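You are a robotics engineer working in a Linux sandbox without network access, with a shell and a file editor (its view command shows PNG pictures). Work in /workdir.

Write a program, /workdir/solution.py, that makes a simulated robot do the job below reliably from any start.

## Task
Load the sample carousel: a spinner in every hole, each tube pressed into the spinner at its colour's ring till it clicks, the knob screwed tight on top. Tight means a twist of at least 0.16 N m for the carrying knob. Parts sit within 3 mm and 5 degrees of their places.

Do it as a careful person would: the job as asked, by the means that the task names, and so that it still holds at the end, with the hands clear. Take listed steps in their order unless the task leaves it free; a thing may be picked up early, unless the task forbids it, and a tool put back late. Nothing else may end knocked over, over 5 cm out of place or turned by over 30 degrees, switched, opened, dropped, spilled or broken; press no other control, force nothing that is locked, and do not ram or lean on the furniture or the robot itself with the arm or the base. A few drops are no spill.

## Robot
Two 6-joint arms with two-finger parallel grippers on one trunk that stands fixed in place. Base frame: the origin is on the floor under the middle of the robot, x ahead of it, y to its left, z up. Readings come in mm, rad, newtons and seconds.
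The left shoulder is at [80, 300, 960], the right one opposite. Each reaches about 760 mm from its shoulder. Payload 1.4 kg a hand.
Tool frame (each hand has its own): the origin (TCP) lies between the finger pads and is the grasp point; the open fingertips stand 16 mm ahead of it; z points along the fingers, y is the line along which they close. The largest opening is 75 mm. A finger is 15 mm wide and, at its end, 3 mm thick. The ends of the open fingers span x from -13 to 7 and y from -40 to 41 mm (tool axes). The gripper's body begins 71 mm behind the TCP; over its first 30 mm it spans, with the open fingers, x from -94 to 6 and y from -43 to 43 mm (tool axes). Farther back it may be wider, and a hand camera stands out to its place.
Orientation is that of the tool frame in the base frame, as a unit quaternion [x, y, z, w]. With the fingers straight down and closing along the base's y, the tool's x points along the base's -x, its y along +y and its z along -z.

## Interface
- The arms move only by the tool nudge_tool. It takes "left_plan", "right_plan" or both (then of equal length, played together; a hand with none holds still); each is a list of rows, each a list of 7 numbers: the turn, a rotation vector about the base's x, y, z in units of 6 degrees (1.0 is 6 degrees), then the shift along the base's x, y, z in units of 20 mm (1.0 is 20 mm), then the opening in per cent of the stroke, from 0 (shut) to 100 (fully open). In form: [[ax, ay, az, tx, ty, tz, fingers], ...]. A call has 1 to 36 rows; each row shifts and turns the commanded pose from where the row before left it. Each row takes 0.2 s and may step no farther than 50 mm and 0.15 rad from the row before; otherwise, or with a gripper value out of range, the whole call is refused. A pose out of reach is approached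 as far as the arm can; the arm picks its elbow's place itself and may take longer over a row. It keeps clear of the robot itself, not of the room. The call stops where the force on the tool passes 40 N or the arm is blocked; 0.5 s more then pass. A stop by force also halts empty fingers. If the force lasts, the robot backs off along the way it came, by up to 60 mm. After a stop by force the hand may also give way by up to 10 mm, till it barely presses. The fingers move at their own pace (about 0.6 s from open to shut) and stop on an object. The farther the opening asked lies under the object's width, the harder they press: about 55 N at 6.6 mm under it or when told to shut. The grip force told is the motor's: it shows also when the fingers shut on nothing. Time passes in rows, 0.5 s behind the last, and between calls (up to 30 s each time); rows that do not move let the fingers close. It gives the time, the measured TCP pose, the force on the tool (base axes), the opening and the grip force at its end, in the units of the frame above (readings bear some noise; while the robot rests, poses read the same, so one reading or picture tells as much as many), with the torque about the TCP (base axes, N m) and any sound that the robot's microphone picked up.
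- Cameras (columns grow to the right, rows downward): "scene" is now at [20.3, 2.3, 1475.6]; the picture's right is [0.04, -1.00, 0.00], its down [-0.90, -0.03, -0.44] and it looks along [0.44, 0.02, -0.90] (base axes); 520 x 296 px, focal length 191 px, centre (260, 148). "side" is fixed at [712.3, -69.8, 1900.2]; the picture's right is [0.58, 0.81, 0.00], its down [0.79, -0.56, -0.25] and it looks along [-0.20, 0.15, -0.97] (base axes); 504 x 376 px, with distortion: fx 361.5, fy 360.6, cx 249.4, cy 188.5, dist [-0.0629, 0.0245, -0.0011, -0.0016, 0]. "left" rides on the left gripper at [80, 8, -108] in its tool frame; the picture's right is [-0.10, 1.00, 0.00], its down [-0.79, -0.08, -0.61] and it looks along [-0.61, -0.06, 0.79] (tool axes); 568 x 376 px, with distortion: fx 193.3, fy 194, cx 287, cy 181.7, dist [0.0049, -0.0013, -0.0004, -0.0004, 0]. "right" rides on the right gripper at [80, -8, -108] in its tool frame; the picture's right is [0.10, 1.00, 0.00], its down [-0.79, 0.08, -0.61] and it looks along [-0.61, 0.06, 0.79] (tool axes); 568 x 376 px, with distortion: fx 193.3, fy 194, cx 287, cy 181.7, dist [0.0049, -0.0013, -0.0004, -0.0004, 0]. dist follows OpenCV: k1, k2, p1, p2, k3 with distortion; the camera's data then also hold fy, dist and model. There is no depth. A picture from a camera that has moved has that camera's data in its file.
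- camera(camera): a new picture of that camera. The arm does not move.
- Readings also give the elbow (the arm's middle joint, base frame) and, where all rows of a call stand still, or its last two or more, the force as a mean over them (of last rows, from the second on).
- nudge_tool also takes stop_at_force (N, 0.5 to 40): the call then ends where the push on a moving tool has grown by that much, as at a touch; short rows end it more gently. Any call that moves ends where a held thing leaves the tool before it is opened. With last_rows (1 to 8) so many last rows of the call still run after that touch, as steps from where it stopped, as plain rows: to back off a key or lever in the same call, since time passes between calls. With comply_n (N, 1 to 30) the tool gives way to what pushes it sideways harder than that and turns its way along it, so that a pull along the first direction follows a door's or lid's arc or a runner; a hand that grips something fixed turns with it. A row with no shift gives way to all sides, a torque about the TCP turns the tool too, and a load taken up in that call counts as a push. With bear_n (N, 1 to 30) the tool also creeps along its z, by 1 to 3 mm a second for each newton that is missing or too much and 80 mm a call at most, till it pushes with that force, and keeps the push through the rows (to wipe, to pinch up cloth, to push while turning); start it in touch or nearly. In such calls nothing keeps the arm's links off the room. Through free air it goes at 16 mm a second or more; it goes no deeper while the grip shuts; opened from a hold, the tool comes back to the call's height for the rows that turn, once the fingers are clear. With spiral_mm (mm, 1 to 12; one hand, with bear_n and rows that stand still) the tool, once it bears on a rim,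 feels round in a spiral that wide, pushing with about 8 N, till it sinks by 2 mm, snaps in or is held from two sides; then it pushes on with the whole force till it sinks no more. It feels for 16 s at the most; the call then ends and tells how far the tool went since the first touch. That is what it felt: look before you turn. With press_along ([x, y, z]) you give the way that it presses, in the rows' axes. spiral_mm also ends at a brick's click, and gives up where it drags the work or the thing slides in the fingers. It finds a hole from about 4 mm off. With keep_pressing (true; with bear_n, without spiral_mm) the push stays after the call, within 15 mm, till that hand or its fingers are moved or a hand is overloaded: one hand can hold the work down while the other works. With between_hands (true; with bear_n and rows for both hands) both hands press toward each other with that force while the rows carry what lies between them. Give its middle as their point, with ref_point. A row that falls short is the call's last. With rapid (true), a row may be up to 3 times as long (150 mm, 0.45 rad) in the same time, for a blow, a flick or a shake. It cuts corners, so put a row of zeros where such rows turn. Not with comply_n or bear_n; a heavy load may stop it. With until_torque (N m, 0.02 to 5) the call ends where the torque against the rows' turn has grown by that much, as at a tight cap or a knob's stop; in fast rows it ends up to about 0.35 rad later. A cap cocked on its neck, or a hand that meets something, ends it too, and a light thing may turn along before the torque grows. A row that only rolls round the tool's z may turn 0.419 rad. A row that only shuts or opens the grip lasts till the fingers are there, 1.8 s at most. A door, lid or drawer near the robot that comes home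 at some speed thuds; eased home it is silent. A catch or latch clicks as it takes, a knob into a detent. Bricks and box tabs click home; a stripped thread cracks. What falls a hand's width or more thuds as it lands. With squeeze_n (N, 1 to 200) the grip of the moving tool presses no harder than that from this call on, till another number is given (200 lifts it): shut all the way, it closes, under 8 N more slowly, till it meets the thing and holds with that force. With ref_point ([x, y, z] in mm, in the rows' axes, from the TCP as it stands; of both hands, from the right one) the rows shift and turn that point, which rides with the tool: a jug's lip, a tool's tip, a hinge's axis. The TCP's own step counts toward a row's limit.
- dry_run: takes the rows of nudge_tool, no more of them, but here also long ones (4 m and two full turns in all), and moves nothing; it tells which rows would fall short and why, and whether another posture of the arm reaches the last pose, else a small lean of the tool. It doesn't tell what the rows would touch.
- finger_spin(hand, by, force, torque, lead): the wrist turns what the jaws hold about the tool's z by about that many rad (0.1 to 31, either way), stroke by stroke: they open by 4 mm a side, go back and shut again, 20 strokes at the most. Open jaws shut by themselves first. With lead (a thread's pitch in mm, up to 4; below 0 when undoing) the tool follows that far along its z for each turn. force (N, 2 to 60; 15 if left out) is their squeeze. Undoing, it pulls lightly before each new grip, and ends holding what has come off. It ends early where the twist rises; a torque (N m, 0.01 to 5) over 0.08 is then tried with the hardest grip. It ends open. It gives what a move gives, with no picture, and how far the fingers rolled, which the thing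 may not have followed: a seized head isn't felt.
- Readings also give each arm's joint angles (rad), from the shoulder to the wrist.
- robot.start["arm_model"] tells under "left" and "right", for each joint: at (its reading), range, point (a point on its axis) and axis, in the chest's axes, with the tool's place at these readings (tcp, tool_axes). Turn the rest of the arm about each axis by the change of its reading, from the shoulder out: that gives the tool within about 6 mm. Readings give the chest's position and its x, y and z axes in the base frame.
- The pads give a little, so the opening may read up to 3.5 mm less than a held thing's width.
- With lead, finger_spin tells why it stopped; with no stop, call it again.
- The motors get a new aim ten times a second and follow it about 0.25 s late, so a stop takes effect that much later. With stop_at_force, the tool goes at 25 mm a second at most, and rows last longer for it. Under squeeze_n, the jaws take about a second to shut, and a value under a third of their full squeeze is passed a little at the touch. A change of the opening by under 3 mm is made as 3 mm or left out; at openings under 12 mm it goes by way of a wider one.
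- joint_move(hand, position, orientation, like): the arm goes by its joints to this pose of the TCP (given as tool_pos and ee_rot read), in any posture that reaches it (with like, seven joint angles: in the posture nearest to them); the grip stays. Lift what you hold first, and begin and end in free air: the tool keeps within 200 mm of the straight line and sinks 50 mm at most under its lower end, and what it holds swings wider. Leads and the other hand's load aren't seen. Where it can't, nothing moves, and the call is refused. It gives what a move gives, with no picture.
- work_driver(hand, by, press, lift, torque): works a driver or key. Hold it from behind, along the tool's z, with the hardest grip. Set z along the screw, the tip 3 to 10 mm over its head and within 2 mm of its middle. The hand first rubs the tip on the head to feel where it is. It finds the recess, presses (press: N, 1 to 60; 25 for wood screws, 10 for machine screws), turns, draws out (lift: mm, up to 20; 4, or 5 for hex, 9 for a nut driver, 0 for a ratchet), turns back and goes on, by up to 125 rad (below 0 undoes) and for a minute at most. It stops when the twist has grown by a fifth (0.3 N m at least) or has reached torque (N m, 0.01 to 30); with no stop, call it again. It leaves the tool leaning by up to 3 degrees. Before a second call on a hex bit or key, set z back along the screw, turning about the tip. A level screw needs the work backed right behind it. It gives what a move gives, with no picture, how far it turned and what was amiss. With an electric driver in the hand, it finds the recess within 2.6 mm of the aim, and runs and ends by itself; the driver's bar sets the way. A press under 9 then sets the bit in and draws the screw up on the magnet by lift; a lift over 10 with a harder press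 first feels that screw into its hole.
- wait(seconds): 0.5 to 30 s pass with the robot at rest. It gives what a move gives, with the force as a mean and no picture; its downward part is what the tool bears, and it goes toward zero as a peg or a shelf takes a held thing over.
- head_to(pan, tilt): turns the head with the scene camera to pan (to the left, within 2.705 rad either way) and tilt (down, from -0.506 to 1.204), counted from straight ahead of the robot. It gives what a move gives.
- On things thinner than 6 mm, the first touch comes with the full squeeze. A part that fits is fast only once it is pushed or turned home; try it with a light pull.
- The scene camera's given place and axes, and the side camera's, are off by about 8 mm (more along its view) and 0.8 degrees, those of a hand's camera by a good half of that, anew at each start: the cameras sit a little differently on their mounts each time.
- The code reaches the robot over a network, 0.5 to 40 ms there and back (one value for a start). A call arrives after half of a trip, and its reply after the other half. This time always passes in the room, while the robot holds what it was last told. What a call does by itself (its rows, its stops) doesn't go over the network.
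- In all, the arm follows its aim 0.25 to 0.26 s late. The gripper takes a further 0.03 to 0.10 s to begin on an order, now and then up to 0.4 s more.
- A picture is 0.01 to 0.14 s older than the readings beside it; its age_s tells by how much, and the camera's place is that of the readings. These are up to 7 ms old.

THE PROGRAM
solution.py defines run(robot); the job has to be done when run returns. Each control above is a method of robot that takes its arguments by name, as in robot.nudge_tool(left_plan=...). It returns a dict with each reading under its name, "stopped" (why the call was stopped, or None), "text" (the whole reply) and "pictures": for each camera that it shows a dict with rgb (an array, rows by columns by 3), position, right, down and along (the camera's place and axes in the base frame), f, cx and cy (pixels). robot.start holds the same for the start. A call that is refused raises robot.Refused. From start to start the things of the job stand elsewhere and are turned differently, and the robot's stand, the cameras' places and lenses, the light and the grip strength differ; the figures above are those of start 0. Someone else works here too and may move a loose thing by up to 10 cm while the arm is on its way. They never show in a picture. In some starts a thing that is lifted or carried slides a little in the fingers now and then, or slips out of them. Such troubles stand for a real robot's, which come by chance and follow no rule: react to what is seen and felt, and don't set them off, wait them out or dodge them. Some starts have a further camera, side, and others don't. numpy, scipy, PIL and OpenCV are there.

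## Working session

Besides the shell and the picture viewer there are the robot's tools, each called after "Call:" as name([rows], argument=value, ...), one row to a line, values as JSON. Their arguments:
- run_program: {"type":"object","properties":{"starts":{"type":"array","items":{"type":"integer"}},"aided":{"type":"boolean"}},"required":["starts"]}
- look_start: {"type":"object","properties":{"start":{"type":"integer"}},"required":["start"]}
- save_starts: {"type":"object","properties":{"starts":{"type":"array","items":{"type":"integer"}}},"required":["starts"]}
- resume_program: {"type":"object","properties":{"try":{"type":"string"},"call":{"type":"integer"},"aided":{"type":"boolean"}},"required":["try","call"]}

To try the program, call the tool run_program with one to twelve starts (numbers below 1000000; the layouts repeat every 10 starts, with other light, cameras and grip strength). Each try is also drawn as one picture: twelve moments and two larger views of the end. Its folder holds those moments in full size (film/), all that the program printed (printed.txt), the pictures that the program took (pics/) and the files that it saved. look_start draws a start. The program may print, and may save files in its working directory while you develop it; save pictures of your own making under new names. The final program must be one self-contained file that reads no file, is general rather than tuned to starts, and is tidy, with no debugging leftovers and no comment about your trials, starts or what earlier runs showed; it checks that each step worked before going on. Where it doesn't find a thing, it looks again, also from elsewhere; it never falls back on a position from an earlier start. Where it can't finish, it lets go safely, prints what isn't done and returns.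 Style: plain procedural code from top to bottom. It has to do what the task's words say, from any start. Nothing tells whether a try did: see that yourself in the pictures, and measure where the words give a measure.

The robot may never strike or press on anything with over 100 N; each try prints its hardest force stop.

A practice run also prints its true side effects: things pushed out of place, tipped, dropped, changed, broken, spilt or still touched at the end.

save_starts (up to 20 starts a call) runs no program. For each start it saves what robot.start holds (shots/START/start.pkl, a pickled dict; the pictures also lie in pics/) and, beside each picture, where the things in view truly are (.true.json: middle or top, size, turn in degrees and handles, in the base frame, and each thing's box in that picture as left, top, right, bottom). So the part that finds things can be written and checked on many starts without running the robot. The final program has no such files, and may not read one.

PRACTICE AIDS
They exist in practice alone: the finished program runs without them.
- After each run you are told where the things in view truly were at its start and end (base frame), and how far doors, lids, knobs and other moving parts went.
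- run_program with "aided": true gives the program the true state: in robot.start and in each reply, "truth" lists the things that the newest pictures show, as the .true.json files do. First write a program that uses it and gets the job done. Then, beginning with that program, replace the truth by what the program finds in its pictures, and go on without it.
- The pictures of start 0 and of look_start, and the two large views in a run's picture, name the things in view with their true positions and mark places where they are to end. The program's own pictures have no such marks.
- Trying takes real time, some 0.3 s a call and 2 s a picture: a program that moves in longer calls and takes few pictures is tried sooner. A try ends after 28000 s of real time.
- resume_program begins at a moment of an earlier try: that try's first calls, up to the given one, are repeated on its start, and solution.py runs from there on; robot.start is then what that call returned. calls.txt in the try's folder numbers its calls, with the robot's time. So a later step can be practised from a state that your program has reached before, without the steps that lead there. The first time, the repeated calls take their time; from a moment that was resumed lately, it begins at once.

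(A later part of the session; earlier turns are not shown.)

Call:
run_program(starts=[64,67,68,72,73,75,79,80,81,86,91,96])

```text
start 64: the program ran to its end; ended at 2263 s after 1102 calls; force stops 0; side effects: none; picture: runs/028_start64/film.png
truly, at the start (base frame, mm): sample carousel middle [616.0, 48.0, 839.0], turned -93.0 degrees; carousel spinner middle [511.0, 241.0, 783.0], turned 21.0 degrees; carousel spinner middle [493.0, 288.0, 783.0], turned 46.0 degrees; carousel spinner middle [475.0, 334.0, 783.0], turned 71.0 degrees; carousel spinner middle [457.0, 381.0, 783.0], turned 96.0 degrees; carousel spinner middle [561.0, 260.0, 783.0], turned 121.0 degrees; carousel spinner middle [543.0, 307.0, 783.0], turned 146.0 degrees; carousel spinner middle [526.0, 354.0, 783.0], turned 171.0 degrees; carousel spinner middle [508.0, 400.0, 783.0], turned -164.0 degrees; red-capped tube middle [521.0, -285.0, 836.0], turned 3.0 degrees; blue-capped tube middle [466.0, -238.0, 836.0], turned 3.0 degrees; yellow-capped tube middle [517.0, -185.0, 836.0], turned 3.0 degrees; green-capped tube middle [469.0, -338.0, 836.0], turned 3.0 degrees; white-capped tube middle [463.0, -188.0, 836.0], turned 3.0 degrees; purple-capped tube middle [517.0, -235.0, 836.0], turned 3.0 degrees; orange-capped tube middle [466.0, -288.0, 836.0], turned 3.0 degrees
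truly, at the end (base frame, mm): sample carousel middle [616.0, 49.0, 839.0], turned -93.0 degrees; carousel spinner middle [680.0, 18.0, 861.0], turned 31.0 degrees; carousel spinner middle [640.0, -20.0, 861.0], turned 42.0 degrees; carousel spinner middle [648.0, 113.0, 861.0], turned 25.0 degrees; carousel spinner middle [684.0, 72.0, 861.0], turned 44.0 degrees; carousel spinner middle [548.0, 24.0, 861.0], turned 96.0 degrees; carousel spinner middle [551.0, 79.0, 861.0], turned 114.0 degrees; carousel spinner middle [585.0, -16.0, 861.0], turned 117.0 degrees; carousel spinner middle [592.0, 116.0, 861.0], turned 157.0 degrees; red-capped tube middle [551.0, 79.0, 847.0], turned 39.0 degrees; blue-capped tube middle [592.0, 116.0, 847.0], turned 27.0 degrees; yellow-capped tube middle [648.0, 113.0, 847.0], turned 26.0 degrees; green-capped tube middle [684.0, 72.0, 847.0], turned 5.0 degrees; white-capped tube middle [680.0, 18.0, 847.0], turned 61.0 degrees; purple-capped tube middle [640.0, -20.0, 847.0], turned 90.0 degrees; orange-capped tube middle [585.0, -16.0, 847.0], turned 30.0 degrees
The carousel is loaded and its knob is tight.

start 67: the program ran to its end; ended at 2198 s after 1124 calls; force stops 0; side effects: none; picture: runs/028_start67/film.png
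truly, at the start (base frame, mm): sample carousel middle [589.0, 31.0, 839.0], turned -87.0 degrees; carousel spinner middle [425.0, 229.0, 783.0], turned -7.0 degrees; carousel spinner middle [431.0, 279.0, 783.0], turned 18.0 degrees; carousel spinner middle [437.0, 329.0, 783.0], turned 43.0 degrees; carousel spinner middle [443.0, 378.0, 783.0], turned 68.0 degrees; carousel spinner middle [479.0, 223.0, 783.0], turned 93.0 degrees; carousel spinner middle [485.0, 272.0, 783.0], turned 118.0 degrees; carousel spinner middle [491.0, 322.0, 783.0], turned 143.0 degrees; carousel spinner middle [497.0, 372.0, 783.0], turned 168.0 degrees; red-capped tube middle [518.0, -262.0, 836.0], turned 35.0 degrees; blue-capped tube middle [447.0, -251.0, 836.0], turned 35.0 degrees; yellow-capped tube middle [462.0, -179.0, 836.0], turned 35.0 degrees; green-capped tube middle [502.0, -334.0, 836.0], turned 35.0 degrees; white-capped tube middle [418.0, -210.0, 836.0], turned 35.0 degrees; purple-capped tube middle [489.0, -221.0, 836.0], turned 35.0 degrees; orange-capped tube middle [474.0, -293.0, 836.0], turned 35.0 degrees
truly, at the end (base frame, mm): sample carousel middle [587.0, 30.0, 839.0], turned -89.0 degrees; carousel spinner middle [654.0, 58.0, 861.0], turned -63.0 degrees; carousel spinner middle [654.0, 4.0, 861.0], turned 6.0 degrees; carousel spinner middle [614.0, 97.0, 861.0], turned 28.0 degrees; carousel spinner middle [558.0, 96.0, 861.0], turned 28.0 degrees; carousel spinner middle [616.0, -36.0, 861.0], turned 69.0 degrees; carousel spinner middle [560.0, -37.0, 861.0], turned 93.0 degrees; carousel spinner middle [520.0, 57.0, 861.0], turned 114.0 degrees; carousel spinner middle [521.0, 2.0, 861.0], turned 129.0 degrees; red-capped tube middle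 [520.0, 57.0, 847.0], turned 65.0 degrees; blue-capped tube middle [558.0, 96.0, 847.0], turned 61.0 degrees; yellow-capped tube middle [614.0, 97.0, 847.0], turned 57.0 degrees; green-capped tube middle [654.0, 58.0, 847.0], turned 48.0 degrees; white-capped tube middle [654.0, 4.0, 847.0], turned 46.0 degrees; purple-capped tube middle [616.0, -36.0, 847.0], turned 91.0 degrees; orange-capped tube middle [560.0, -37.0, 847.0], turned 60.0 degrees
The carousel is loaded and its knob is tight.

start 68: the program ran to its end; ended at 2023 s after 1011 calls; force stops 0; side effects: none; picture: runs/028_start68/film.png
truly, at the start (base frame, mm): sample carousel middle [584.0, 59.0, 839.0], turned -90.0 degrees; carousel spinner middle [472.0, 210.0, 783.0], turned 11.0 degrees; carousel spinner middle [463.0, 259.0, 783.0], turned 36.0 degrees; carousel spinner middle [454.0, 308.0, 783.0], turned 61.0 degrees; carousel spinner middle [444.0, 357.0, 783.0], turned 86.0 degrees; carousel spinner middle [525.0, 220.0, 783.0], turned 111.0 degrees; carousel spinner middle [516.0, 269.0, 783.0], turned 136.0 degrees; carousel spinner middle [507.0, 318.0, 783.0], turned 161.0 degrees; carousel spinner middle [498.0, 367.0, 783.0], turned -174.0 degrees; red-capped tube middle [477.0, -226.0, 836.0], turned 32.0 degrees; blue-capped tube middle [407.0, -212.0, 836.0], turned 32.0 degrees; yellow-capped tube middle [427.0, -141.0, 836.0], turned 32.0 degrees; green-capped tube middle [458.0, -297.0, 836.0], turned 32.0 degrees; white-capped tube middle [381.0, -169.0, 836.0], turned 32.0 degrees; purple-capped tube middle [451.0, -184.0, 836.0], turned 32.0 degrees; orange-capped tube middle [431.0, -255.0, 836.0], turned 32.0 degrees
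truly, at the end (base frame, mm): sample carousel middle [579.0, 58.0, 839.0], turned -94.0 degrees; carousel spinner middle [601.0, -11.0, 861.0], turned 32.0 degrees; carousel spinner middle [612.0, 122.0, 861.0], turned 3.0 degrees; carousel spinner middle [643.0, 26.0, 861.0], turned 24.0 degrees; carousel spinner middle [510.0, 35.0, 861.0], turned 91.0 degrees; carousel spinner middle [514.0, 90.0, 861.0], turned 95.0 degrees; carousel spinner middle [546.0, -7.0, 861.0], turned 120.0 degrees; carousel spinner middle [556.0, 126.0, 861.0], turned 154.0 degrees; red-capped tube middle [514.0, 90.0, 847.0], turned 54.0 degrees; blue-capped tube middle [556.0, 126.0, 847.0], turned 75.0 degrees; yellow-capped tube middle [612.0, 122.0, 847.0], turned 55.0 degrees; green-capped tube middle [647.0, 80.0, 847.0], turned 42.0 degrees; white-capped tube middle [643.0, 26.0, 847.0], turned 97.0 degrees; purple-capped tube middle [601.0, -11.0, 847.0], turned 96.0 degrees; orange-capped tube middle [546.0, -7.0, 847.0], turned 48.0 degrees; black-capped tube middle [510.0, 35.0, 847.0], turned 58.0 degrees
The carousel is loaded and its knob is tight.

start 72: the program ran to its end; ended at 2257 s after 1173 calls; force stops 0; side effects: none; picture: runs/028_start72/film.png
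truly, at the start (base frame, mm): sample carousel middle [611.0, 26.0, 839.0], turned -87.0 degrees; carousel spinner middle [449.0, 211.0, 783.0], turned 22.0 degrees; carousel spinner middle [431.0, 257.0, 783.0], turned 47.0 degrees; carousel spinner middle [412.0, 304.0, 783.0], turned 72.0 degrees; carousel spinner middle [393.0, 350.0, 783.0], turned 97.0 degrees; carousel spinner middle [499.0, 231.0, 783.0], turned 122.0 degrees; carousel spinner middle [481.0, 278.0, 783.0], turned 147.0 degrees; carousel spinner middle [462.0, 324.0, 783.0], turned 172.0 degrees; carousel spinner middle [443.0, 370.0, 783.0], turned -163.0 degrees; red-capped tube middle [527.0, -250.0, 836.0], turned 7.0 degrees; blue-capped tube middle [470.0, -207.0, 836.0], turned 7.0 degrees; yellow-capped tube middle [517.0, -151.0, 836.0], turned 7.0 degrees; green-capped tube middle [480.0, -306.0, 836.0], turned 7.0 degrees; white-capped tube middle [463.0, -158.0, 836.0], turned 7.0 degrees; purple-capped tube middle [521.0, -200.0, 836.0], turned 7.0 degrees; orange-capped tube middle [474.0, -257.0, 836.0], turned 7.0 degrees
truly, at the end (base frame, mm): sample carousel middle [605.0, 24.0, 839.0], turned -92.0 degrees; carousel spinner middle [671.0, -6.0, 861.0], turned -9.0 degrees; carousel spinner middle [672.0, 49.0, 861.0], turned -39.0 degrees; carousel spinner middle [575.0, -42.0, 861.0], turned 15.0 degrees; carousel spinner middle [635.0, 90.0, 861.0], turned 49.0 degrees; carousel spinner middle [631.0, -44.0, 861.0], turned 68.0 degrees; carousel spinner middle [540.0, 54.0, 861.0], turned 113.0 degrees; carousel spinner middle [538.0, -2.0, 861.0], turned 117.0 degrees; carousel spinner middle [580.0, 91.0, 861.0], turned 153.0 degrees; red-capped tube middle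 [540.0, 54.0, 847.0], turned 33.0 degrees; blue-capped tube middle [580.0, 91.0, 847.0], turned 24.0 degrees; yellow-capped tube middle [635.0, 90.0, 847.0], turned 23.0 degrees; green-capped tube middle [672.0, 49.0, 847.0], turned -15.0 degrees; white-capped tube middle [671.0, -6.0, 847.0], turned 80.0 degrees; purple-capped tube middle [631.0, -44.0, 847.0], turned 21.0 degrees; orange-capped tube middle [575.0, -42.0, 847.0], turned 21.0 degrees
The carousel is loaded and its knob is tight.

start 73: the program ran to its end; ended at 2212 s after 1115 calls; force stops 0; side effects: none; picture: runs/028_start73/film.png
truly, at the start (base frame, mm): sample carousel middle [571.0, 79.0, 839.0], turned -95.0 degrees; carousel spinner middle [393.0, 276.0, 783.0], turned -39.0 degrees; carousel spinner middle [424.0, 315.0, 783.0], turned -14.0 degrees; carousel spinner middle [456.0, 354.0, 783.0], turned 11.0 degrees; carousel spinner middle [487.0, 393.0, 783.0], turned 36.0 degrees; carousel spinner middle [435.0, 243.0, 783.0], turned 61.0 degrees; carousel spinner middle [466.0, 282.0, 783.0], turned 86.0 degrees; carousel spinner middle [498.0, 320.0, 783.0], turned 111.0 degrees; carousel spinner middle [529.0, 359.0, 783.0], turned 136.0 degrees; red-capped tube middle [517.0, -217.0, 836.0], turned -7.0 degrees; blue-capped tube middle [471.0, -162.0, 836.0], turned -7.0 degrees; yellow-capped tube middle [531.0, -118.0, 836.0], turned -7.0 degrees; green-capped tube middle [458.0, -260.0, 836.0], turned -7.0 degrees; white-capped tube middle [477.0, -112.0, 836.0], turned -7.0 degrees; purple-capped tube middle [523.0, -167.0, 836.0], turned -7.0 degrees; orange-capped tube middle [463.0, -211.0, 836.0], turned -7.0 degrees
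truly, at the end (base frame, mm): sample carousel middle [567.0, 78.0, 839.0], turned -97.0 degrees; carousel spinner middle [637.0, 97.0, 861.0], turned -58.0 degrees; carousel spinner middle [630.0, 42.0, 861.0], turned -42.0 degrees; carousel spinner middle [586.0, 9.0, 861.0], turned 7.0 degrees; carousel spinner middle [531.0, 16.0, 861.0], turned -12.0 degrees; carousel spinner middle [603.0, 141.0, 861.0], turned 26.0 degrees; carousel spinner middle [548.0, 147.0, 861.0], turned 61.0 degrees; carousel spinner middle [505.0, 114.0, 861.0], turned 80.0 degrees; carousel spinner middle [498.0, 59.0, 861.0], turned 103.0 degrees; red-capped tube middle [505.0, 114.0, 847.0], turned 22.0 degrees; blue-capped tube middle [548.0, 147.0, 847.0], turned 11.0 degrees; yellow-capped tube middle [603.0, 141.0, 847.0], turned 20.0 degrees; green-capped tube middle [637.0, 97.0, 847.0], turned -28.0 degrees; white-capped tube middle [630.0, 42.0, 847.0], turned 20.0 degrees; purple-capped tube middle [586.0, 9.0, 847.0], turned 50.0 degrees; orange-capped tube middle [531.0, 16.0, 847.0], turned 13.0 degrees
The carousel is loaded and its knob is tight.

start 75: the program ran to its end; ended at 932 s after 464 calls; force stops 0; side effects: none; picture: runs/028_start75/film.png
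truly, at the start (base frame, mm): sample carousel middle [605.0, 30.0, 839.0], turned -86.0 degrees; carousel spinner middle [411.0, 224.0, 783.0], turned -5.0 degrees; carousel spinner middle [415.0, 274.0, 783.0], turned 20.0 degrees; carousel spinner middle [420.0, 323.0, 783.0], turned 45.0 degrees; carousel spinner middle [424.0, 373.0, 783.0], turned 70.0 degrees; carousel spinner middle [465.0, 219.0, 783.0], turned 95.0 degrees; carousel spinner middle [469.0, 269.0, 783.0], turned 120.0 degrees; carousel spinner middle [473.0, 319.0, 783.0], turned 145.0 degrees; carousel spinner middle [477.0, 369.0, 783.0], turned 170.0 degrees; red-capped tube middle [428.0, -219.0, 836.0], turned 2.0 degrees; blue-capped tube middle [373.0, -171.0, 836.0], turned 1.0 degrees; yellow-capped tube middle [426.0, -119.0, 836.0], turned 3.0 degrees; green-capped tube middle [380.0, -272.0, 836.0], turned 4.0 degrees; white-capped tube middle [372.0, -119.0, 836.0], turned 3.0 degrees; purple-capped tube middle [426.0, -168.0, 836.0], turned 2.0 degrees; orange-capped tube middle [375.0, -220.0, 836.0], turned 2.0 degrees
truly, at the end (base frame, mm): sample carousel middle [605.0, 30.0, 839.0], turned -86.0 degrees; carousel spinner middle [674.0, 7.0, 861.0], turned -7.0 degrees; carousel spinner middle [628.0, 98.0, 861.0], turned 0.0 degrees; carousel spinner middle [583.0, -39.0, 861.0], turned 16.0 degrees; carousel spinner middle [670.0, 63.0, 861.0], turned 21.0 degrees; carousel spinner middle [638.0, -34.0, 861.0], turned 68.0 degrees; carousel spinner middle [573.0, 94.0, 861.0], turned 104.0 degrees; carousel spinner middle [541.0, -2.0, 861.0], turned 117.0 degrees; carousel spinner middle [537.0, 52.0, 861.0], turned 135.0 degrees; red-capped tube middle [428.0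, -218.0, 836.0], turned 2.0 degrees; blue-capped tube middle [373.0, -170.0, 836.0], turned 1.0 degrees; yellow-capped tube middle [428.0, -119.0, 836.0], turned 3.0 degrees; green-capped tube middle [380.0, -272.0, 836.0], turned 4.0 degrees; white-capped tube middle [674.0, 7.0, 847.0], turned 25.0 degrees; purple-capped tube middle [427.0, -167.0, 836.0], turned 2.0 degrees; orange-capped tube middle [375.0, -220.0, 836.0], turned 2.0 degrees
Stopped, as the white tube did not click. Not done: press the white tube home; set the green tube in; press the green tube home; set the purple tube in; press the purple tube home; set the yellow tube in; press the yellow tube home; set the orange tube in; press the orange tube home; set the blue tube in; press the blue tube home; set the black tube in; press the black tube home; set the red tube in; press the red tube home; set the knob on; tighten the knob

start 79: the program ran to its end; ended at 1817 s after 914 calls; force stops 0; side effects: none; picture: runs/028_start79/film.png
truly, at the start (base frame, mm): sample carousel middle [364.0, 433.0, 839.0], turned -48.0 degrees; carousel spinner middle [216.0, 563.0, 783.0], turned 31.0 degrees; carousel spinner middle [190.0, 606.0, 783.0], turned 56.0 degrees; carousel spinner middle [164.0, 649.0, 783.0], turned 81.0 degrees; carousel spinner middle [138.0, 692.0, 783.0], turned 106.0 degrees; carousel spinner middle [262.0, 591.0, 783.0], turned 131.0 degrees; carousel spinner middle [236.0, 634.0, 783.0], turned 156.0 degrees; carousel spinner middle [211.0, 677.0, 783.0], turned -179.0 degrees; carousel spinner middle [185.0, 720.0, 783.0], turned -154.0 degrees; red-capped tube middle [496.0, 159.0, 836.0], turned 22.0 degrees; blue-capped tube middle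 [429.0, 184.0, 836.0], turned 22.0 degrees; yellow-capped tube middle [460.0, 251.0, 836.0], turned 22.0 degrees; green-capped tube middle [465.0, 92.0, 836.0], turned 22.0 degrees; white-capped tube middle [410.0, 231.0, 836.0], turned 22.0 degrees; purple-capped tube middle [477.0, 205.0, 836.0], turned 22.0 degrees; orange-capped tube middle [446.0, 138.0, 836.0], turned 22.0 degrees
truly, at the end (base frame, mm): sample carousel middle [364.0, 433.0, 839.0], turned -48.0 degrees; carousel spinner middle [394.0, 498.0, 861.0], turned 40.0 degrees; carousel spinner middle [431.0, 457.0, 861.0], turned 3.0 degrees; carousel spinner middle [429.0, 402.0, 861.0], turned -2.0 degrees; carousel spinner middle [388.0, 365.0, 861.0], turned 33.0 degrees; carousel spinner middle [339.0, 500.0, 861.0], turned 119.0 degrees; carousel spinner middle [298.0, 463.0, 861.0], turned 109.0 degrees; carousel spinner middle [296.0, 409.0, 861.0], turned 123.0 degrees; carousel spinner middle [333.0, 368.0, 861.0], turned 152.0 degrees; red-capped tube middle [296.0, 409.0, 847.0], turned 68.0 degrees; blue-capped tube middle [298.0, 463.0, 847.0], turned 74.0 degrees; yellow-capped tube middle [339.0, 500.0, 847.0], turned 65.0 degrees; white-capped tube middle [431.0, 457.0, 847.0], turned 56.0 degrees; purple-capped tube middle [429.0, 402.0, 847.0], turned 35.0 degrees; orange-capped tube middle [388.0, 365.0, 847.0], turned 56.0 degrees; black-capped tube middle [333.0, 368.0, 847.0], turned 53.0 degrees
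The carousel is loaded and its knob is tight.

start 80: the program ran to its end; ended at 1965 s after 995 calls; force stops 0; side effects: none; picture: runs/028_start80/film.png
truly, at the start (base frame, mm): sample carousel middle [583.0, 21.0, 839.0], turned -91.0 degrees; carousel spinner middle [498.0, 190.0, 783.0], turned 16.0 degrees; carousel spinner middle [484.0, 238.0, 783.0], turned 41.0 degrees; carousel spinner middle [470.0, 286.0, 783.0], turned 66.0 degrees; carousel spinner middle [457.0, 334.0, 783.0], turned 91.0 degrees; carousel spinner middle [549.0, 204.0, 783.0], turned 116.0 degrees; carousel spinner middle [536.0, 252.0, 783.0], turned 141.0 degrees; carousel spinner middle [522.0, 300.0, 783.0], turned 166.0 degrees; carousel spinner middle [509.0, 349.0, 783.0], turned -169.0 degrees; red-capped tube middle [479.0, -233.0, 836.0], turned 17.0 degrees; blue-capped tube middle [414.0, -200.0, 836.0], turned 17.0 degrees; yellow-capped tube middle [451.0, -137.0, 836.0], turned 17.0 degrees; green-capped tube middle [441.0, -296.0, 836.0], turned 17.0 degrees; white-capped tube middle [400.0, -153.0, 836.0], turned 17.0 degrees; purple-capped tube middle [464.0, -185.0, 836.0], turned 17.0 degrees; orange-capped tube middle [427.0, -248.0, 836.0], turned 17.0 degrees
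truly, at the end (base frame, mm): sample carousel middle [580.0, 21.0, 839.0], turned -93.0 degrees; carousel spinner middle [645.0, -10.0, 861.0], turned 42.0 degrees; carousel spinner middle [604.0, -47.0, 861.0], turned 60.0 degrees; carousel spinner middle [612.0, 86.0, 861.0], turned 30.0 degrees; carousel spinner middle [512.0, -3.0, 861.0], turned 92.0 degrees; carousel spinner middle [515.0, 52.0, 861.0], turned 139.0 degrees; carousel spinner middle [549.0, -44.0, 861.0], turned 121.0 degrees; carousel spinner middle [556.0, 88.0, 861.0], turned 150.0 degrees; red-capped tube middle [515.0, 52.0, 847.0], turned 43.0 degrees; blue-capped tube middle [556.0, 88.0, 847.0], turned 25.0 degrees; yellow-capped tube middle [612.0, 86.0, 847.0], turned 41.0 degrees; green-capped tube middle [648.0, 45.0, 847.0], turned -28.0 degrees; white-capped tube middle [645.0, -10.0, 847.0], turned 18.0 degrees; purple-capped tube middle [604.0, -47.0, 847.0], turned 98.0 degrees; orange-capped tube middle [549.0, -44.0, 847.0], turned 34.0 degrees; black-capped tube middle [512.0, -3.0, 847.0], turned 44.0 degrees
The carousel is loaded and its knob is tight.

start 81: the simulator could not run this start; take another

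start 86: the program ran to its end; ended at 2278 s after 1167 calls; force stops 0; side effects: none; picture: runs/028_start86/film.png
truly, at the start (base frame, mm): sample carousel middle [628.0, 22.0, 839.0], turned -87.0 degrees; carousel spinner middle [481.0, 241.0, 783.0], turned 19.0 degrees; carousel spinner middle [464.0, 288.0, 783.0], turned 44.0 degrees; carousel spinner middle [448.0, 335.0, 783.0], turned 69.0 degrees; carousel spinner middle [431.0, 382.0, 783.0], turned 94.0 degrees; carousel spinner middle [532.0, 258.0, 783.0], turned 119.0 degrees; carousel spinner middle [515.0, 306.0, 783.0], turned 144.0 degrees; carousel spinner middle [499.0, 353.0, 783.0], turned 169.0 degrees; carousel spinner middle [482.0, 400.0, 783.0], turned -166.0 degrees; red-capped tube middle [546.0, -256.0, 836.0], turned -6.0 degrees; blue-capped tube middle [499.0, -202.0, 836.0], turned -6.0 degrees; yellow-capped tube middle [557.0, -158.0, 836.0], turned -6.0 degrees; green-capped tube middle [487.0, -301.0, 836.0], turned -6.0 degrees; white-capped tube middle [504.0, -152.0, 836.0], turned -6.0 degrees; purple-capped tube middle [550.0, -207.0, 836.0], turned -6.0 degrees; orange-capped tube middle [492.0, -251.0, 836.0], turned -6.0 degrees
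truly, at the end (base frame, mm): sample carousel middle [623.0, 21.0, 839.0], turned -92.0 degrees; carousel spinner middle [689.0, -8.0, 861.0], turned -9.0 degrees; carousel spinner middle [593.0, -45.0, 861.0], turned 34.0 degrees; carousel spinner middle [653.0, 86.0, 861.0], turned 53.0 degrees; carousel spinner middle [649.0, -46.0, 861.0], turned 71.0 degrees; carousel spinner middle [557.0, 50.0, 861.0], turned 101.0 degrees; carousel spinner middle [556.0, -5.0, 861.0], turned 124.0 degrees; carousel spinner middle [598.0, 88.0, 861.0], turned 149.0 degrees; red-capped tube middle [557.0, 50.0, 847.0], turned 18.0 degrees; blue-capped tube middle [598.0, 88.0, 847.0], turned 13.0 degrees; yellow-capped tube middle [653.0, 86.0, 847.0], turned 13.0 degrees; green-capped tube middle [690.0, 46.0, 847.0], turned -34.0 degrees; white-capped tube middle [689.0, -8.0, 847.0], turned 58.0 degrees; purple-capped tube middle [649.0, -46.0, 847.0], turned 23.0 degrees; orange-capped tube middle [593.0, -45.0, 847.0], turned 11.0 degrees; black-capped tube middle [556.0, -5.0, 847.0], turned 19.0 degrees
The carousel is loaded and its knob is tight.

start 91: the program ran to its end; ended at 2029 s after 1030 calls; force stops 0; side effects: none; picture: runs/028_start91/film.png
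truly, at the start (base frame, mm): sample carousel middle [629.0, 33.0, 839.0], turned -89.0 degrees; carousel spinner middle [531.0, 201.0, 783.0], turned 10.0 degrees; carousel spinner middle [522.0, 250.0, 783.0], turned 35.0 degrees; carousel spinner middle [513.0, 299.0, 783.0], turned 60.0 degrees; carousel spinner middle [505.0, 348.0, 783.0], turned 85.0 degrees; carousel spinner middle [584.0, 210.0, 783.0], turned 110.0 degrees; carousel spinner middle [576.0, 259.0, 783.0], turned 135.0 degrees; carousel spinner middle [567.0, 309.0, 783.0], turned 160.0 degrees; carousel spinner middle [558.0, 358.0, 783.0], turned -175.0 degrees; red-capped tube middle [507.0, -263.0, 836.0], turned 7.0 degrees; blue-capped tube middle [450.0, -220.0, 836.0], turned 7.0 degrees; yellow-capped tube middle [498.0, -164.0, 836.0], turned 7.0 degrees; green-capped tube middle [462.0, -320.0, 836.0], turned 7.0 degrees; white-capped tube middle [444.0, -170.0, 836.0], turned 7.0 degrees; purple-capped tube middle [501.0, -214.0, 836.0], turned 7.0 degrees; orange-capped tube middle [456.0, -270.0, 836.0], turned 19.0 degrees
truly, at the end (base frame, mm): sample carousel middle [621.0, 32.0, 839.0], turned -97.0 degrees; carousel spinner middle [640.0, -37.0, 861.0], turned 1.0 degrees; carousel spinner middle [656.0, 94.0, 861.0], turned 2.0 degrees; carousel spinner middle [684.0, -3.0, 861.0], turned 21.0 degrees; carousel spinner middle [690.0, 51.0, 861.0], turned 27.0 degrees; carousel spinner middle [552.0, 12.0, 861.0], turned 82.0 degrees; carousel spinner middle [558.0, 67.0, 861.0], turned 90.0 degrees; carousel spinner middle [586.0, -31.0, 861.0], turned 122.0 degrees; carousel spinner middle [601.0, 101.0, 861.0], turned 148.0 degrees; red-capped tube middle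 [558.0, 67.0, 847.0], turned 28.0 degrees; blue-capped tube middle [601.0, 101.0, 847.0], turned 5.0 degrees; yellow-capped tube middle [656.0, 94.0, 847.0], turned 25.0 degrees; white-capped tube middle [684.0, -3.0, 847.0], turned 21.0 degrees; purple-capped tube middle [640.0, -37.0, 847.0], turned 82.0 degrees; orange-capped tube middle [586.0, -31.0, 847.0], turned 33.0 degrees; black-capped tube middle [552.0, 12.0, 847.0], turned 36.0 degrees
The carousel is loaded and its knob is tight.

start 96: the program ran to its end; ended at 2017 s after 1027 calls; force stops 0; side effects: none; picture: runs/028_start96/film.png
truly, at the start (base frame, mm): sample carousel middle [628.0, 22.0, 839.0], turned -87.0 degrees; carousel spinner middle [481.0, 241.0, 783.0], turned 19.0 degrees; carousel spinner middle [464.0, 288.0, 783.0], turned 44.0 degrees; carousel spinner middle [448.0, 335.0, 783.0], turned 69.0 degrees; carousel spinner middle [431.0, 382.0, 783.0], turned 94.0 degrees; carousel spinner middle [532.0, 258.0, 783.0], turned 119.0 degrees; carousel spinner middle [515.0, 306.0, 783.0], turned 144.0 degrees; carousel spinner middle [499.0, 353.0, 783.0], turned 169.0 degrees; carousel spinner middle [482.0, 400.0, 783.0], turned -166.0 degrees; red-capped tube middle [546.0, -256.0, 836.0], turned -6.0 degrees; blue-capped tube middle [499.0, -202.0, 836.0], turned -6.0 degrees; yellow-capped tube middle [557.0, -158.0, 836.0], turned -6.0 degrees; green-capped tube middle [487.0, -301.0, 836.0], turned -6.0 degrees; white-capped tube middle [504.0, -152.0, 836.0], turned -6.0 degrees; purple-capped tube middle [550.0, -207.0, 836.0], turned -6.0 degrees; orange-capped tube middle [492.0, -251.0, 836.0], turned -6.0 degrees
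truly, at the end (base frame, mm): sample carousel middle [628.0, 21.0, 839.0], turned -88.0 degrees; carousel spinner middle [695.0, -5.0, 861.0], turned -2.0 degrees; carousel spinner middle [694.0, 50.0, 861.0], turned -18.0 degrees; carousel spinner middle [603.0, -46.0, 861.0], turned 37.0 degrees; carousel spinner middle [653.0, 88.0, 861.0], turned 53.0 degrees; carousel spinner middle [657.0, -45.0, 861.0], turned 76.0 degrees; carousel spinner middle [561.0, 46.0, 861.0], turned 114.0 degrees; carousel spinner middle [563.0, -9.0, 861.0], turned 122.0 degrees; carousel spinner middle [599.0, 86.0, 861.0], turned 160.0 degrees; red-capped tube middle [561.0, 46.0, 847.0], turned 25.0 degrees; blue-capped tube middle [599.0, 86.0, 847.0], turned 15.0 degrees; yellow-capped tube middle [653.0, 88.0, 847.0], turned 16.0 degrees; green-capped tube middle [694.0, 50.0, 847.0], turned -32.0 degrees; white-capped tube middle [695.0, -5.0, 847.0], turned 63.0 degrees; purple-capped tube middle [657.0, -45.0, 847.0], turned 24.0 degrees; orange-capped tube middle [603.0, -46.0, 847.0], turned 8.0 degrees
The carousel is loaded and its knob is tight.
```

```bash
cd /workdir; for d in runs/028_*; do echo "== $d $(grep -c 'BLIND' $d/log.txt) blind $(grep -c DISAGREE $d/log.txt) disagree; thud $(grep -c thud $d/log.txt)"; grep -h "SETBACK\|KNOB" $d/log.txt | cut -c1-150 | head -9; done; grep -n "PRESS\|push\|SETBACK\|TEXT\|SEATED white\|LOWERED\|ENTER" runs/028_start75/log.txt | sed -n '/white/,$p' | head -24 | cut -c1-220; grep -n "ENTER\|LOWERED\|heard" runs/028_start75/log.txt | tail -8 | cut -c1-200
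```

```text
== runs/028_start64 1 blind 0 disagree; thud 1
[540 1658s] SETBACK load_tube (5,) no place for the right camera 
[1099 3808s] KNOB 0.38
== runs/028_start67 1 blind 0 disagree; thud 1
[443 1195s] SETBACK press ('white tube',) the right hand met something 
[1121 3575s] KNOB 0.51
== runs/028_start68 1 blind 0 disagree; thud 0
[1008 3555s] KNOB 0.71
== runs/028_start72 0 blind 0 disagree; thud 0
[1170 4079s] KNOB 0.19
== runs/028_start73 0 blind 1 disagree; thud 0
[504 1407s] SETBACK load_tube (5,) no free way for the left arm 
[1112 3758s] KNOB 0.43
== runs/028_start75 0 blind 0 disagree; thud 1
[359 984s] SETBACK press ('white tube',) the white tube did not click 
[375 1047s] SETBACK press ('white tube',) the white tube did not click 
[391 1113s] SETBACK press ('white tube',) the white tube did not click 
[405 1169s] SETBACK press ('white tube',) the white tube did not click 
[419 1230s] SETBACK press ('white tube',) the white tube did not click 
[433 1293s] SETBACK press ('white tube',) the white tube did not click 
[449 1357s] SETBACK press ('white tube',) the white tube did not click 
[463 1424s] SETBACK press ('white tube',) the white tube did not click 
== runs/028_start79 0 blind 0 disagree; thud 0
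[912 3064s] KNOB 0.55
== runs/028_start80 0 blind 0 disagree; thud 0
[993 3269s] KNOB 0.53
== runs/028_start86 0 blind 0 disagree; thud 0
[865 2801s] SETBACK tighten_knob () the carousel is not where it was 
[1164 4097s] KNOB 0.36
== runs/028_start91 0 blind 0 disagree; thud 0
[1027 3360s] KNOB 0.12
== runs/028_start96 0 blind 0 disagree; thud 0
[1024 3355s] KNOB 0.97
460:[341 913s] SEATED white tube [ 0.    0.    0.97 31.  ] [-0.05  0.05  1.1  -0.08 -0.04]
461:[341 913s] PRESS white tube right 0.77 177.00 60.00
471:[352 940s] TEXT nudge_tool None ['heard: snap']
472:[353 949s] push 11.50 False [ 0.   -0.57  1.32 -0.97  0.    0.  ] opening 6.80 [-0.99 -0.51 -0.32]
473:[354 960s] push 14 False [-0.11 -0.4   0.92 -0.29  0.    0.  ] opening 6.80 [-0.93 -2.03 -1.54]
474:[355 971s] push 17 False [-0.11  0.11 -0.11  0.4  -0.11 -0.11] opening 6.80 [-0.11 -1.33 -1.82]
475:[356 979s] TEXT nudge_tool stopped in row 11 (right hand): the arm was blocked; the commanded pose is now the measured one ['stops so far: 1', 'stopped in row 11 (right hand): the arm was blocked; the commanded pose 
476:[357 981s] TEXT joint_move None ['stops so far: 1']
477:[358 982s] TEXT nudge_tool None ['stops so far: 1']
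478:[359 984s] TEXT nudge_tool None ['stops so far: 1']
480:[359 984s] SETBACK press ('white tube',) the white tube did not click 
488:[359 984s] PRESS white tube right 0.86 177.00 63.00
489:[360 987s] TEXT nudge_tool None ['stops so far: 1']
492:[362 991s] TEXT nudge_tool None ['stops so far: 1']
496:[364 994s] TEXT nudge_tool None ['stops so far: 1']
500:[366 996s] TEXT nudge_tool None ['stops so far: 1']
504:[368 1002s] TEXT nudge_tool None ['stops so far: 1']
505:[369 1009s] TEXT nudge_tool None ['stops so far: 1']
506:[369 1009s] push 11.50 False [ 0.   -0.4   0.52 -0.63  0.    0.  ] opening 7.00 [0.16 0.07 2.77]
507:[370 1021s] TEXT nudge_tool None ['stops so far: 1']
508:[370 1021s] push 14 False [ 0.   -0.52  1.03 -0.74 -0.11  0.  ] opening 7.00 [-1.04 -0.09  0.53]
509:[371 1034s] TEXT nudge_tool None ['stops so far: 1']
510:[371 1034s] push 17 False [ 0.   -0.4   0.69 -0.4   0.    0.  ] opening 7.00 [-0.75 -0.32  0.67]
511:[372 1041s] TEXT nudge_tool stopped in row 10 (right hand): the arm was blocked; the commanded pose is now the measured one ['stops so far: 2', 'stopped in row 10 (right hand): the arm was blocked; the commanded pose
345:[255 668s] ENTER [  1.23   0.33 -17.54] F [-0.4, -0.1, -1.1] in hand [-2.46  0.07  0.83 -1.23 -3.43]
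347:[256 674s] LOWERED [ -0.72  -0.21 -42.42] of 39.22 [-0.5, 0.2, 0.1]
390:[288 749s] ENTER [  1.86   0.7  -12.12] F [-0.4, -0.4, -1.0] in hand [-2.76  0.29  1.16 -0.04 -3.79]
392:[289 755s] LOWERED [ -0.02  -0.61 -38.68] of 39.22 [-0.3, 0.7, -0.1]
453:[336 902s] ENTER [ 0.5  -0.32 -9.9 ] F [1.7, -0.6, -0.2] in hand [ 3.1  -0.14  1.87  0.51  1.32]
455:[337 907s] LOWERED [  0.08  -0.54 -42.38] of 41.33 [0.8, -0.2, 0.9]
456:[338 909s] TEXT nudge_tool None ['heard: thud']
471:[352 940s] TEXT nudge_tool None ['heard: snap']
```

```bash
cd /workdir && cat > /tmp/c.sh <<'E'
# c.sh dir from to : compact log between calls
awk -v a=$2 -v b=$3 '{c=substr($1,2)+0} /^\[/ && c>=a && c<=b' runs/$1/log.txt | grep -v "stops so far: [0-9]*'\]$" | sed -E 's/ [0-9]+s\]/]/; s/S[1-8]:[0-9.]+\/[0-9]+ ?//g; s/ +/ /g' | cut -c1-${4:-190}
E
sh /tmp/c.sh 028_start64 515 541 150 | grep -v "follow\|steer" ; echo; sh /tmp/c.sh 028_start67 436 444 230; grep thud runs/028_start6[47]/log.txt
```

```text
[515] look left blackT:0.63/30 blueT:0.50/34 orangeT:0.81/32 purpleT:0.59/59 redT:0.63/49 tube rack:0.91/95 ROOTS tube rack:0.72/299 
[518] look left blackT:0.45/29 blueT:0.30/37 orangeT:0.81/42 purpleT:0.49/70 redT:0.68/41 tube rack:1.00/66 ROOTS tube rack:0.65/285 
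[518] reach miss [-2.25 -3.15 0.8 ]
[520] look left blackT:0.48/31 blueT:0.50/36 orangeT:0.83/48 purpleT:0.36/76 redT:0.57/53 tube rack:1.00/64 ROOTS tube rack:0.63/308 
[520] reach miss [-1.76 1.37 -0.29]
[521] gripped 10.00 27.20
[523] look left blackT:0.86/28 blueT:0.74/88 orangeT:0.73/33 purpleT:0.42/19 redT:0.56/52 glass:1.00/64 ROOTS tube rack:0.71/201 
[523] in hand [-0.34 -0.19 -0.36 0.6 -0.67]
[524] look right blackT:0.97/30 blueT:0.94/32 carousel:0.63/162 knob:1.00/24 orangeT:0.85/20 redT:0.87/30 Srack:1.00/26 tube rack:1.00/73 whiteT:0.82/
[526] hidden 0.00
[526] view right az 80.00 dist 225.00 q [ 6.47 45.94 58.16 11.46 49.67 -20.06]
[528] look left purpleT:0.55/20 glass:1.00/72 ROOTS 
[529] look right carousel:0.72/196 greenT:0.83/29 whiteT:0.90/21 yellowT:0.52/23 glass:1.00/96 ROOTS carousel:0.69/649 
[529] line up: miss [ 2.95 -3.06] gap 38.90 lean 1.81 in hand [ 0.16 -0.21 -0.07 0.55 -0.19]
[535] look left purpleT:0.50/16 glass:1.00/72 ROOTS 
[536] look right carousel:0.73/192 greenT:0.83/29 whiteT:0.89/19 yellowT:0.65/23 glass:1.00/112 ROOTS carousel:0.70/640 
[536] line up: miss [ 0.65 -0.24] gap 14.71 lean 0.37 in hand [ 0.2 -0.24 -0.02 0.52 -0.15]
[539] look left purpleT:0.56/16 glass:1.00/72 ROOTS 
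[540] look right carousel:0.73/192 greenT:0.83/29 whiteT:0.89/18 yellowT:0.74/23 glass:1.00/112 ROOTS carousel:0.69/640 
[540] line up: miss [-0.02 -0.08] gap 14.55 lean 0.21 in hand [ 0.26 -0.27 0.02 0.5 -0.18]
[540] hidden 0.00
[540] view right az 10.00 dist 470.00 q [ 52.13 -8.37 95.24 64.13 143.44 59.17]
[540] hidden 0.00
[540] view right az 20.00 dist 470.00 q [ 38.62 -24.12 112.78 29.59 103.61 9.05]
[540] hidden 0.00
[540] view right az 10.00 dist 470.00 q [ 60.2 -19.48 120.75 32.36 146.17 41.84]
[540] hidden 0.00
[540] view right az 20.00 dist 470.00 q [ 28.81 -11.58 101.69 54.39 111.95 32.54]
[540] hidden 0.00
[540] view right az 20.00 dist 470.00 q [ 42.55 -36.48 134.88 12.11 108.38 8.39]
[540] SETBACK load_tube (5,) no place for the right camera 
[540] PLAN purple tube to 5 left cost 2.27 tilt 90.00 depth 123.55
[541] look right carousel:0.74/193 greenT:0.79/29 whiteT:0.90/20 yellowT:0.61/23 glass:1.00/112 ROOTS carousel:0.70/643 

[436] follow right n 23 move [ -0.05 7.85 11.46 -18.82 -0.1 -0.19] miss [ 0.05 -0.05 -0.06 0.08 -0.31 -0.04] mm [-0.82 1.06 0.87]
[436] LOWERED [ -0.86 0.52 -123.66] of 123.55 [1.6, 0.2, -0.3]
[438] follow right n 4 move [ 0.11 -2.87 -1.46 4.18 -0.01 -0. ] miss [ 0.12 0.35 -0.89 -0.17 0.01 0. ] mm [1.81 2.07 3.42]
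[439] look left blackT:0.87/30 blueT:0.93/28 carousel:0.84/197 greenT:0.95/41 orangeT:0.97/30 purpleT:0.79/28 redT:0.80/30 tube rack:0.68/66 whiteT:1.00/24 yellowT:0.91/32 ROOTS carousel:0.71/740 tube rack:0.82/244 
[440] look right carousel:0.34/44 greenT:0.30/27 whiteT:1.00/56 ROOTS carousel:0.63/411 
[440] SEATED white tube [ 1. 24. 1. 56.] [ 0.05 0.01 2.79 0.06 -0.12]
[440] PRESS white tube right 0.86 177.00 66.00
[442] follow right n 7 move [ 4.42 0.61 -20.76 40.01 20.21 -3.54] miss [ 0.05 3.29 -0.84 -0.19 0.07 0.15] mm [ 0.85 0.97 -31.16]
[443] SETBACK press ('white tube',) the right hand met something 
[443] PRESS white tube right 0.95 177.00 63.00
[444] follow left n 24 move [-15.3 -79.7 66.98 15.87 27.49 26.81] miss [-0.11 -0.17 -0.17 0.34 -0.22 -0.17] mm [-1.14 -0.11 0.9 ]
runs/028_start64/log.txt:[382 1112s] TEXT nudge_tool None ['heard: thud']
runs/028_start67/log.txt:[353 947s] TEXT nudge_tool None ['heard: thud']
```

```bash
cd /workdir && sh /tmp/c.sh 028_start73 480 505 150 | grep -v "follow\|steer" | grep -v "look left" ; echo; sh /tmp/c.sh 028_start86 856 872 200 | grep -v "follow"
```

```text
[483] look right carousel:0.56/86 greenT:0.59/29 whiteT:0.65/23 glass:1.00/88 ROOTS carousel:0.61/320 
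[483] line up: miss [ 0.05 -0.65] gap 16.69 lean 0.34 in hand [-0.77 -0.01 1.21 0.03 0.77]
[484] lowered to -5.62 [ 0.06 -0.62] lean 0.34 75.29
[487] look right carousel:0.55/85 greenT:0.62/29 whiteT:0.67/24 glass:1.00/48 ROOTS carousel:0.58/319 
[487] ENTER [ -0.61 -0.39 -14.69] F [1.7, -0.2, 0.7] in hand [-0.24 -0.03 1.24 0.05 0.92]
[488] LOWERED [ -0.41 0.59 -124.12] of 123.55 [2.0, -0.8, 1.3]
[492] look right carousel:0.57/84 greenT:0.62/29 whiteT:0.73/26 yellowT:0.59/27 ROOTS carousel:0.65/338 
[492] SEATED yellow tube [ 0.91 69. 0.59 27. ] [-0.09 -0.12 2.35 0.11 -0.07]
[492] PRESS yellow tube left 0.70 177.00 39.00
[497] reach miss [-0.81 0.71 -0.22]
[499] TEXT nudge_tool None ['heard: snap']
[499] push 11.50 True [ 0. 0. 0.17 -0.23 0.11 0. ] opening 6.70 [ 0.28 0.27 -0.64]
[501] PLAN purple tube to 5 left cost 1.26 tilt 81.00 depth 123.55
[504] SETBACK load_tube (5,) no free way for the left arm 
[504] PLAN purple tube to 5 left cost 1.53 tilt 63.00 depth 123.55

[858] look left blackT:0.91/64 blueT:0.79/78 carousel:0.73/161 greenT:0.86/50 knob:0.87/89 orangeT:0.71/45 purpleT:0.57/21 redT:0.69/77 tube rack:0.35/60 whiteT:1.00/13 yellowT:0.78/64 ROOTS carousel:
[859] look right blackT:0.67/21 blueT:0.91/32 carousel:0.84/76 greenT:0.88/32 knob:0.70/10 orangeT:0.56/16 purpleT:0.92/26 redT:0.97/34 Srack:0.65/52 whiteT:1.00/17 ROOTS carousel:0.81/426 Srack:0.65/
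[859] SEATED knob [ 0.87 89. 0.7 10. ] [ 0.02 0.08 -0.19 -0.14 -0.08]
[859] TIGHTEN right 78.00 114.00
[865] look right blackT:0.06/72 carousel:0.10/29 greenT:0.11/35 knob:0.08/92 orangeT:0.04/147 purpleT:0.06/128 redT:0.00/23 whiteT:1.00/26 ROOTS carousel:0.12/923 MISSING {'carousel'}
[865] SETBACK tighten_knob () the carousel is not where it was 
[867] recognise right carousel [ 0.56 634.33 22.92 2.67] shares [0.14 0.15 0.15] of 855.00
[867] recognise right carousel [ 0.42 634.33 34.92 2.93] shares [0.16 0.15 0.14] of 919.00
[867] recognise right carousel [ 0.24 618.33 130.92 2.93] shares [0.14 0.14 0.14] of 855.00
[868] recognise left carousel [ 0.79 630.33 10.92 2.78] shares [0.77 0.77 0.77] of 569.00
[868] TIGHTEN left 78.00 114.00
```

```bash
cd /workdir && sh /tmp/c.sh 028_start86 850 857 250 | grep -v "look\|steer"; sh /tmp/c.sh 028_start86 860 884 220 | grep -v "recognise" | cut -c1-220 | head -30; cat t17.py | head -30; ls runs/028_start86/snap | sed -n '/^085[0-9]/,/^0870/p' | tr '\n' ' '
```

```text
[850] follow left n 1 move [-0.09 -0.74 1.83 -1.2 -0.25 0.09] miss [ 0.21 -0.12 0.06 0.11 0.25 0.02] mm [-1.14 -1.22 0.6 ]
[852] ENTER [ 0.49 -0.32 -2.31] F [3.1, -1.1, 3.5] in hand [ 0.09 0.01 -0.27 -0.11 -2.75]
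[853] follow left n 3 move [ -2.68 3.41 -6.59 4.56 -13.14 -11.94] miss [ 0.1 0.54 -1.2 0.31 0.71 0.66] mm [ 1.78 -0.29 1.19]
[854] piece [-0.01, 0.2, 0.08] F [1.2, 0.4, -1.2] dragged 0.05 [629.85 10.75] open 35.00 short [-1.78 0.29 -1.19] [-0.1 -0.54 1.2 -0.31 -0.71 -0.66]
[857] follow left n 1 move [ 0. 1.87 -5.1 3.25 -0. -0.02] miss [-0. 0.13 0.06 -0.55 0.12 0.02] mm [ 1.81 -0.39 -0.51]
[862] follow left n 34 move [ -23.09 -103.82 101.47 11.75 12.59 9.11] miss [-0.29 -0.4 -0.29 0.34 -0.27 -0.52] mm [-1.18 0.56 2.29]
[864] follow right n 13 move [ 2.02 38.21 -36.96 -9.33 -28.48 -1.32] miss [-0.07 0.52 1.56 -1.67 0.12 -0.4 ] mm [ 2.54 -0.32 -12.26]
[865] look right blackT:0.06/72 carousel:0.10/29 greenT:0.11/35 knob:0.08/92 orangeT:0.04/147 purpleT:0.06/128 redT:0.00/23 whiteT:1.00/26 ROOTS carousel:0.12/923 MISSING {'carousel'}
[865] SETBACK tighten_knob () the carousel is not where it was 
[866] follow right n 1 move [-0.18 1.21 -4.01 2.91 0. -0.01] miss [-0.11 -1.04 2.24 -0.62 -0. 0.01] mm [-1.22 -1.65 -1.95]
[868] TIGHTEN left 78.00 114.00
[870] follow right n 34 move [ -17.59 -108.4 97.69 34.26 64.79 25.1 ] miss [ 0.11 -0.29 0. 0.46 -0.1 0. ] mm [-2.11 0.68 0. ]
[872] follow left n 34 move [ 38.79 105.46 -90.85 -33.88 66.55 31.81] miss [ 0.28 -0.84 0.84 -0.56 -0.09 0.22] mm [-1.6 -2.91 4.5 ]
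[873] look left blackT:0.27/66 blueT:0.81/52 carousel:0.31/16 knob:0.77/95 orangeT:0.65/69 purpleT:0.79/48 redT:0.64/55 whiteT:0.94/33 yellowT:0.83/48 ROOTS carousel:0.66/637 
[874] hidden 0.00
[874] view right az 40.00 dist 450.00 q [17.95 -8.35 99.09 35.02 72.63 -9.95]
[876] follow right n 11 move [ 18.06 31.93 -24.1 -25.6 -17.09 -9.84] miss [ 0.04 0.04 0.2 -0.3 0.36 0.27] mm [ 0.82 -0.28 -0.99]
[877] look right blackT:0.53/30 blueT:0.71/28 carousel:0.68/227 greenT:0.75/12 knob:1.00/26 orangeT:0.78/27 purpleT:0.73/30 redT:0.82/28 Srack:0.65/48 whiteT:0.91/23 yellowT:0.27/30 ROOTS carousel:0.69/755 Srack:0.65/48 
[878] look right blackT:0.57/30 blueT:0.71/28 carousel:0.67/227 greenT:0.75/12 knob:1.00/26 orangeT:0.78/27 purpleT:0.77/30 redT:0.82/28 Srack:0.65/48 whiteT:0.91/22 yellowT:0.27/30 ROOTS carousel:0.69/753 Srack:0.65/48 
[879] look left blackT:0.27/64 blueT:0.75/51 carousel:0.20/15 knob:0.86/93 orangeT:0.72/69 purpleT:0.84/45 redT:0.65/55 whiteT:0.94/32 yellowT:0.88/48 ROOTS carousel:0.67/623 
[880] follow left n 5 move [-0.39 0.08 7.16 -6.32 0.32 0.27] miss [ 0.11 0.38 0.05 -1.18 0.08 0.24] mm [ 1.34 -2.45 -1.86]
[882] follow left n 17 move [ -26.04 -1.08 2.45 -2.14 -134.09 -58.06] miss [-0.03 0.45 -0.96 0.02 0.07 1.05] mm [ 1.46 -0.22 1.28]
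[883] look right blackT:0.63/30 blueT:0.64/28 carousel:0.69/228 knob:0.23/13 orangeT:0.54/28 purpleT:0.83/30 redT:0.79/28 Srack:0.81/48 whiteT:0.88/17 yellowT:0.50/10 ROOTS carousel:0.69/709 Srack:0.81/48 
[883] piece [0.01, 0.18, 0.06] F [-3.3, -1.6, 0.3] dragged 0.00 [629.29 10.63] open 35.00 short [-1.46 0.22 -1.28] [ 0.03 -0.45 0.96 -0.02 -0.07 -1.05]
from dev import *
M=loadsrc()
def view(run,start,call,k=2):
    s,cam,pic=getsnap(rundir(run,start),call)
    r=M.fit_picture(s,cam,pic,sorted(M.bodies(s)))
    return overlay(pic['rgb'],s.shown,k=k,text='%d/%d call %d'%(run,start,call))
if __name__=='__main__':
    a=[tuple(map(int,x.split(','))) for x in sys.argv[1:]]
    ims=[view(*x) for x in a]
    if len(ims)%2: ims.append(ims[0]*0)
    save('t17.png',np.vstack([np.hstack(ims[i:i+2]) for i in range(0,len(ims),2)]))
0851_left.pkl 0852_right.pkl 0854_right.pkl 0858_left.pkl 0859_done.pkl 0859_right.pkl 0865_right.pkl 0865_setback.pkl 0867_right.pkl 0868_left.pkl 0873_left.pkl 0877_right.pkl 0878_right.pkl 0879_left.pkl 0883_right.pkl 0888_right.pkl 0889_left.pkl 0894_right.pkl 0898_right.pkl 0899_left.pkl 0905_right.pkl 0910_right.pkl 0911_left.pkl 0915_right.pkl 0919_right.pkl 0920_left.pkl 0926_right.pkl 0931_right.pkl 0932_left.pkl 0938_right.pkl 0942_right.pkl 0943_left.pkl 0947_right.pkl 0952_right.pkl 0953_left.pkl 0957_right.pkl 0961_right.pkl 0962_left.pkl 0968_right.pkl 0973_right.pkl 0974_left.pkl 0978_right.pkl 0982_right.pkl 0983_left.pkl 0987_right.pkl 0992_right.pkl 0993_left.pkl 0999_right.pkl 1003_right.pkl 1004_left.pkl 1008_right.pkl 1013_right.pkl 1014_left.pkl 1020_right.pkl 1024_right.pkl 1025_left.pkl 1029_right.pkl 1031_right.pkl 1033_right.pkl 1035_right.pkl 1037_right.pkl 1039_right.pkl 1044_right.pkl 1045_left.pkl 1049_right.pkl 1051_right.pkl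 1053_right.pkl 1055_right.pkl 1057_right.pkl 1059_right.pkl 1064_right.pkl 1065_left.pkl 1069_right.pkl 1071_right.pkl 1073_right.pkl 1075_right.pkl 1077_right.pkl 1079_right.pkl 1084_right.pkl 1085_left.pkl 1089_right.pkl 1091_right.pkl 1093_right.pkl 1095_right.pkl 1097_right.pkl 1099_right.pkl 1104_right.pkl 1105_left.pkl 1109_right.pkl 1111_right.pkl 1113_right.pkl 1115_right.pkl 1117_right.pkl 1119_right.pkl 1124_right.pkl 1125_left.pkl 1129_right.pkl 1131_right.pkl 1133_right.pkl 1135_right.pkl 1137_right.pkl 1139_right.pkl 1144_right.pkl 1145_left.pkl 1149_right.pkl 1153_right.pkl 1154_left.pkl 1159_right.pkl 1163_left.pkl 1164_done.pkl 1164_right.pkl 
```

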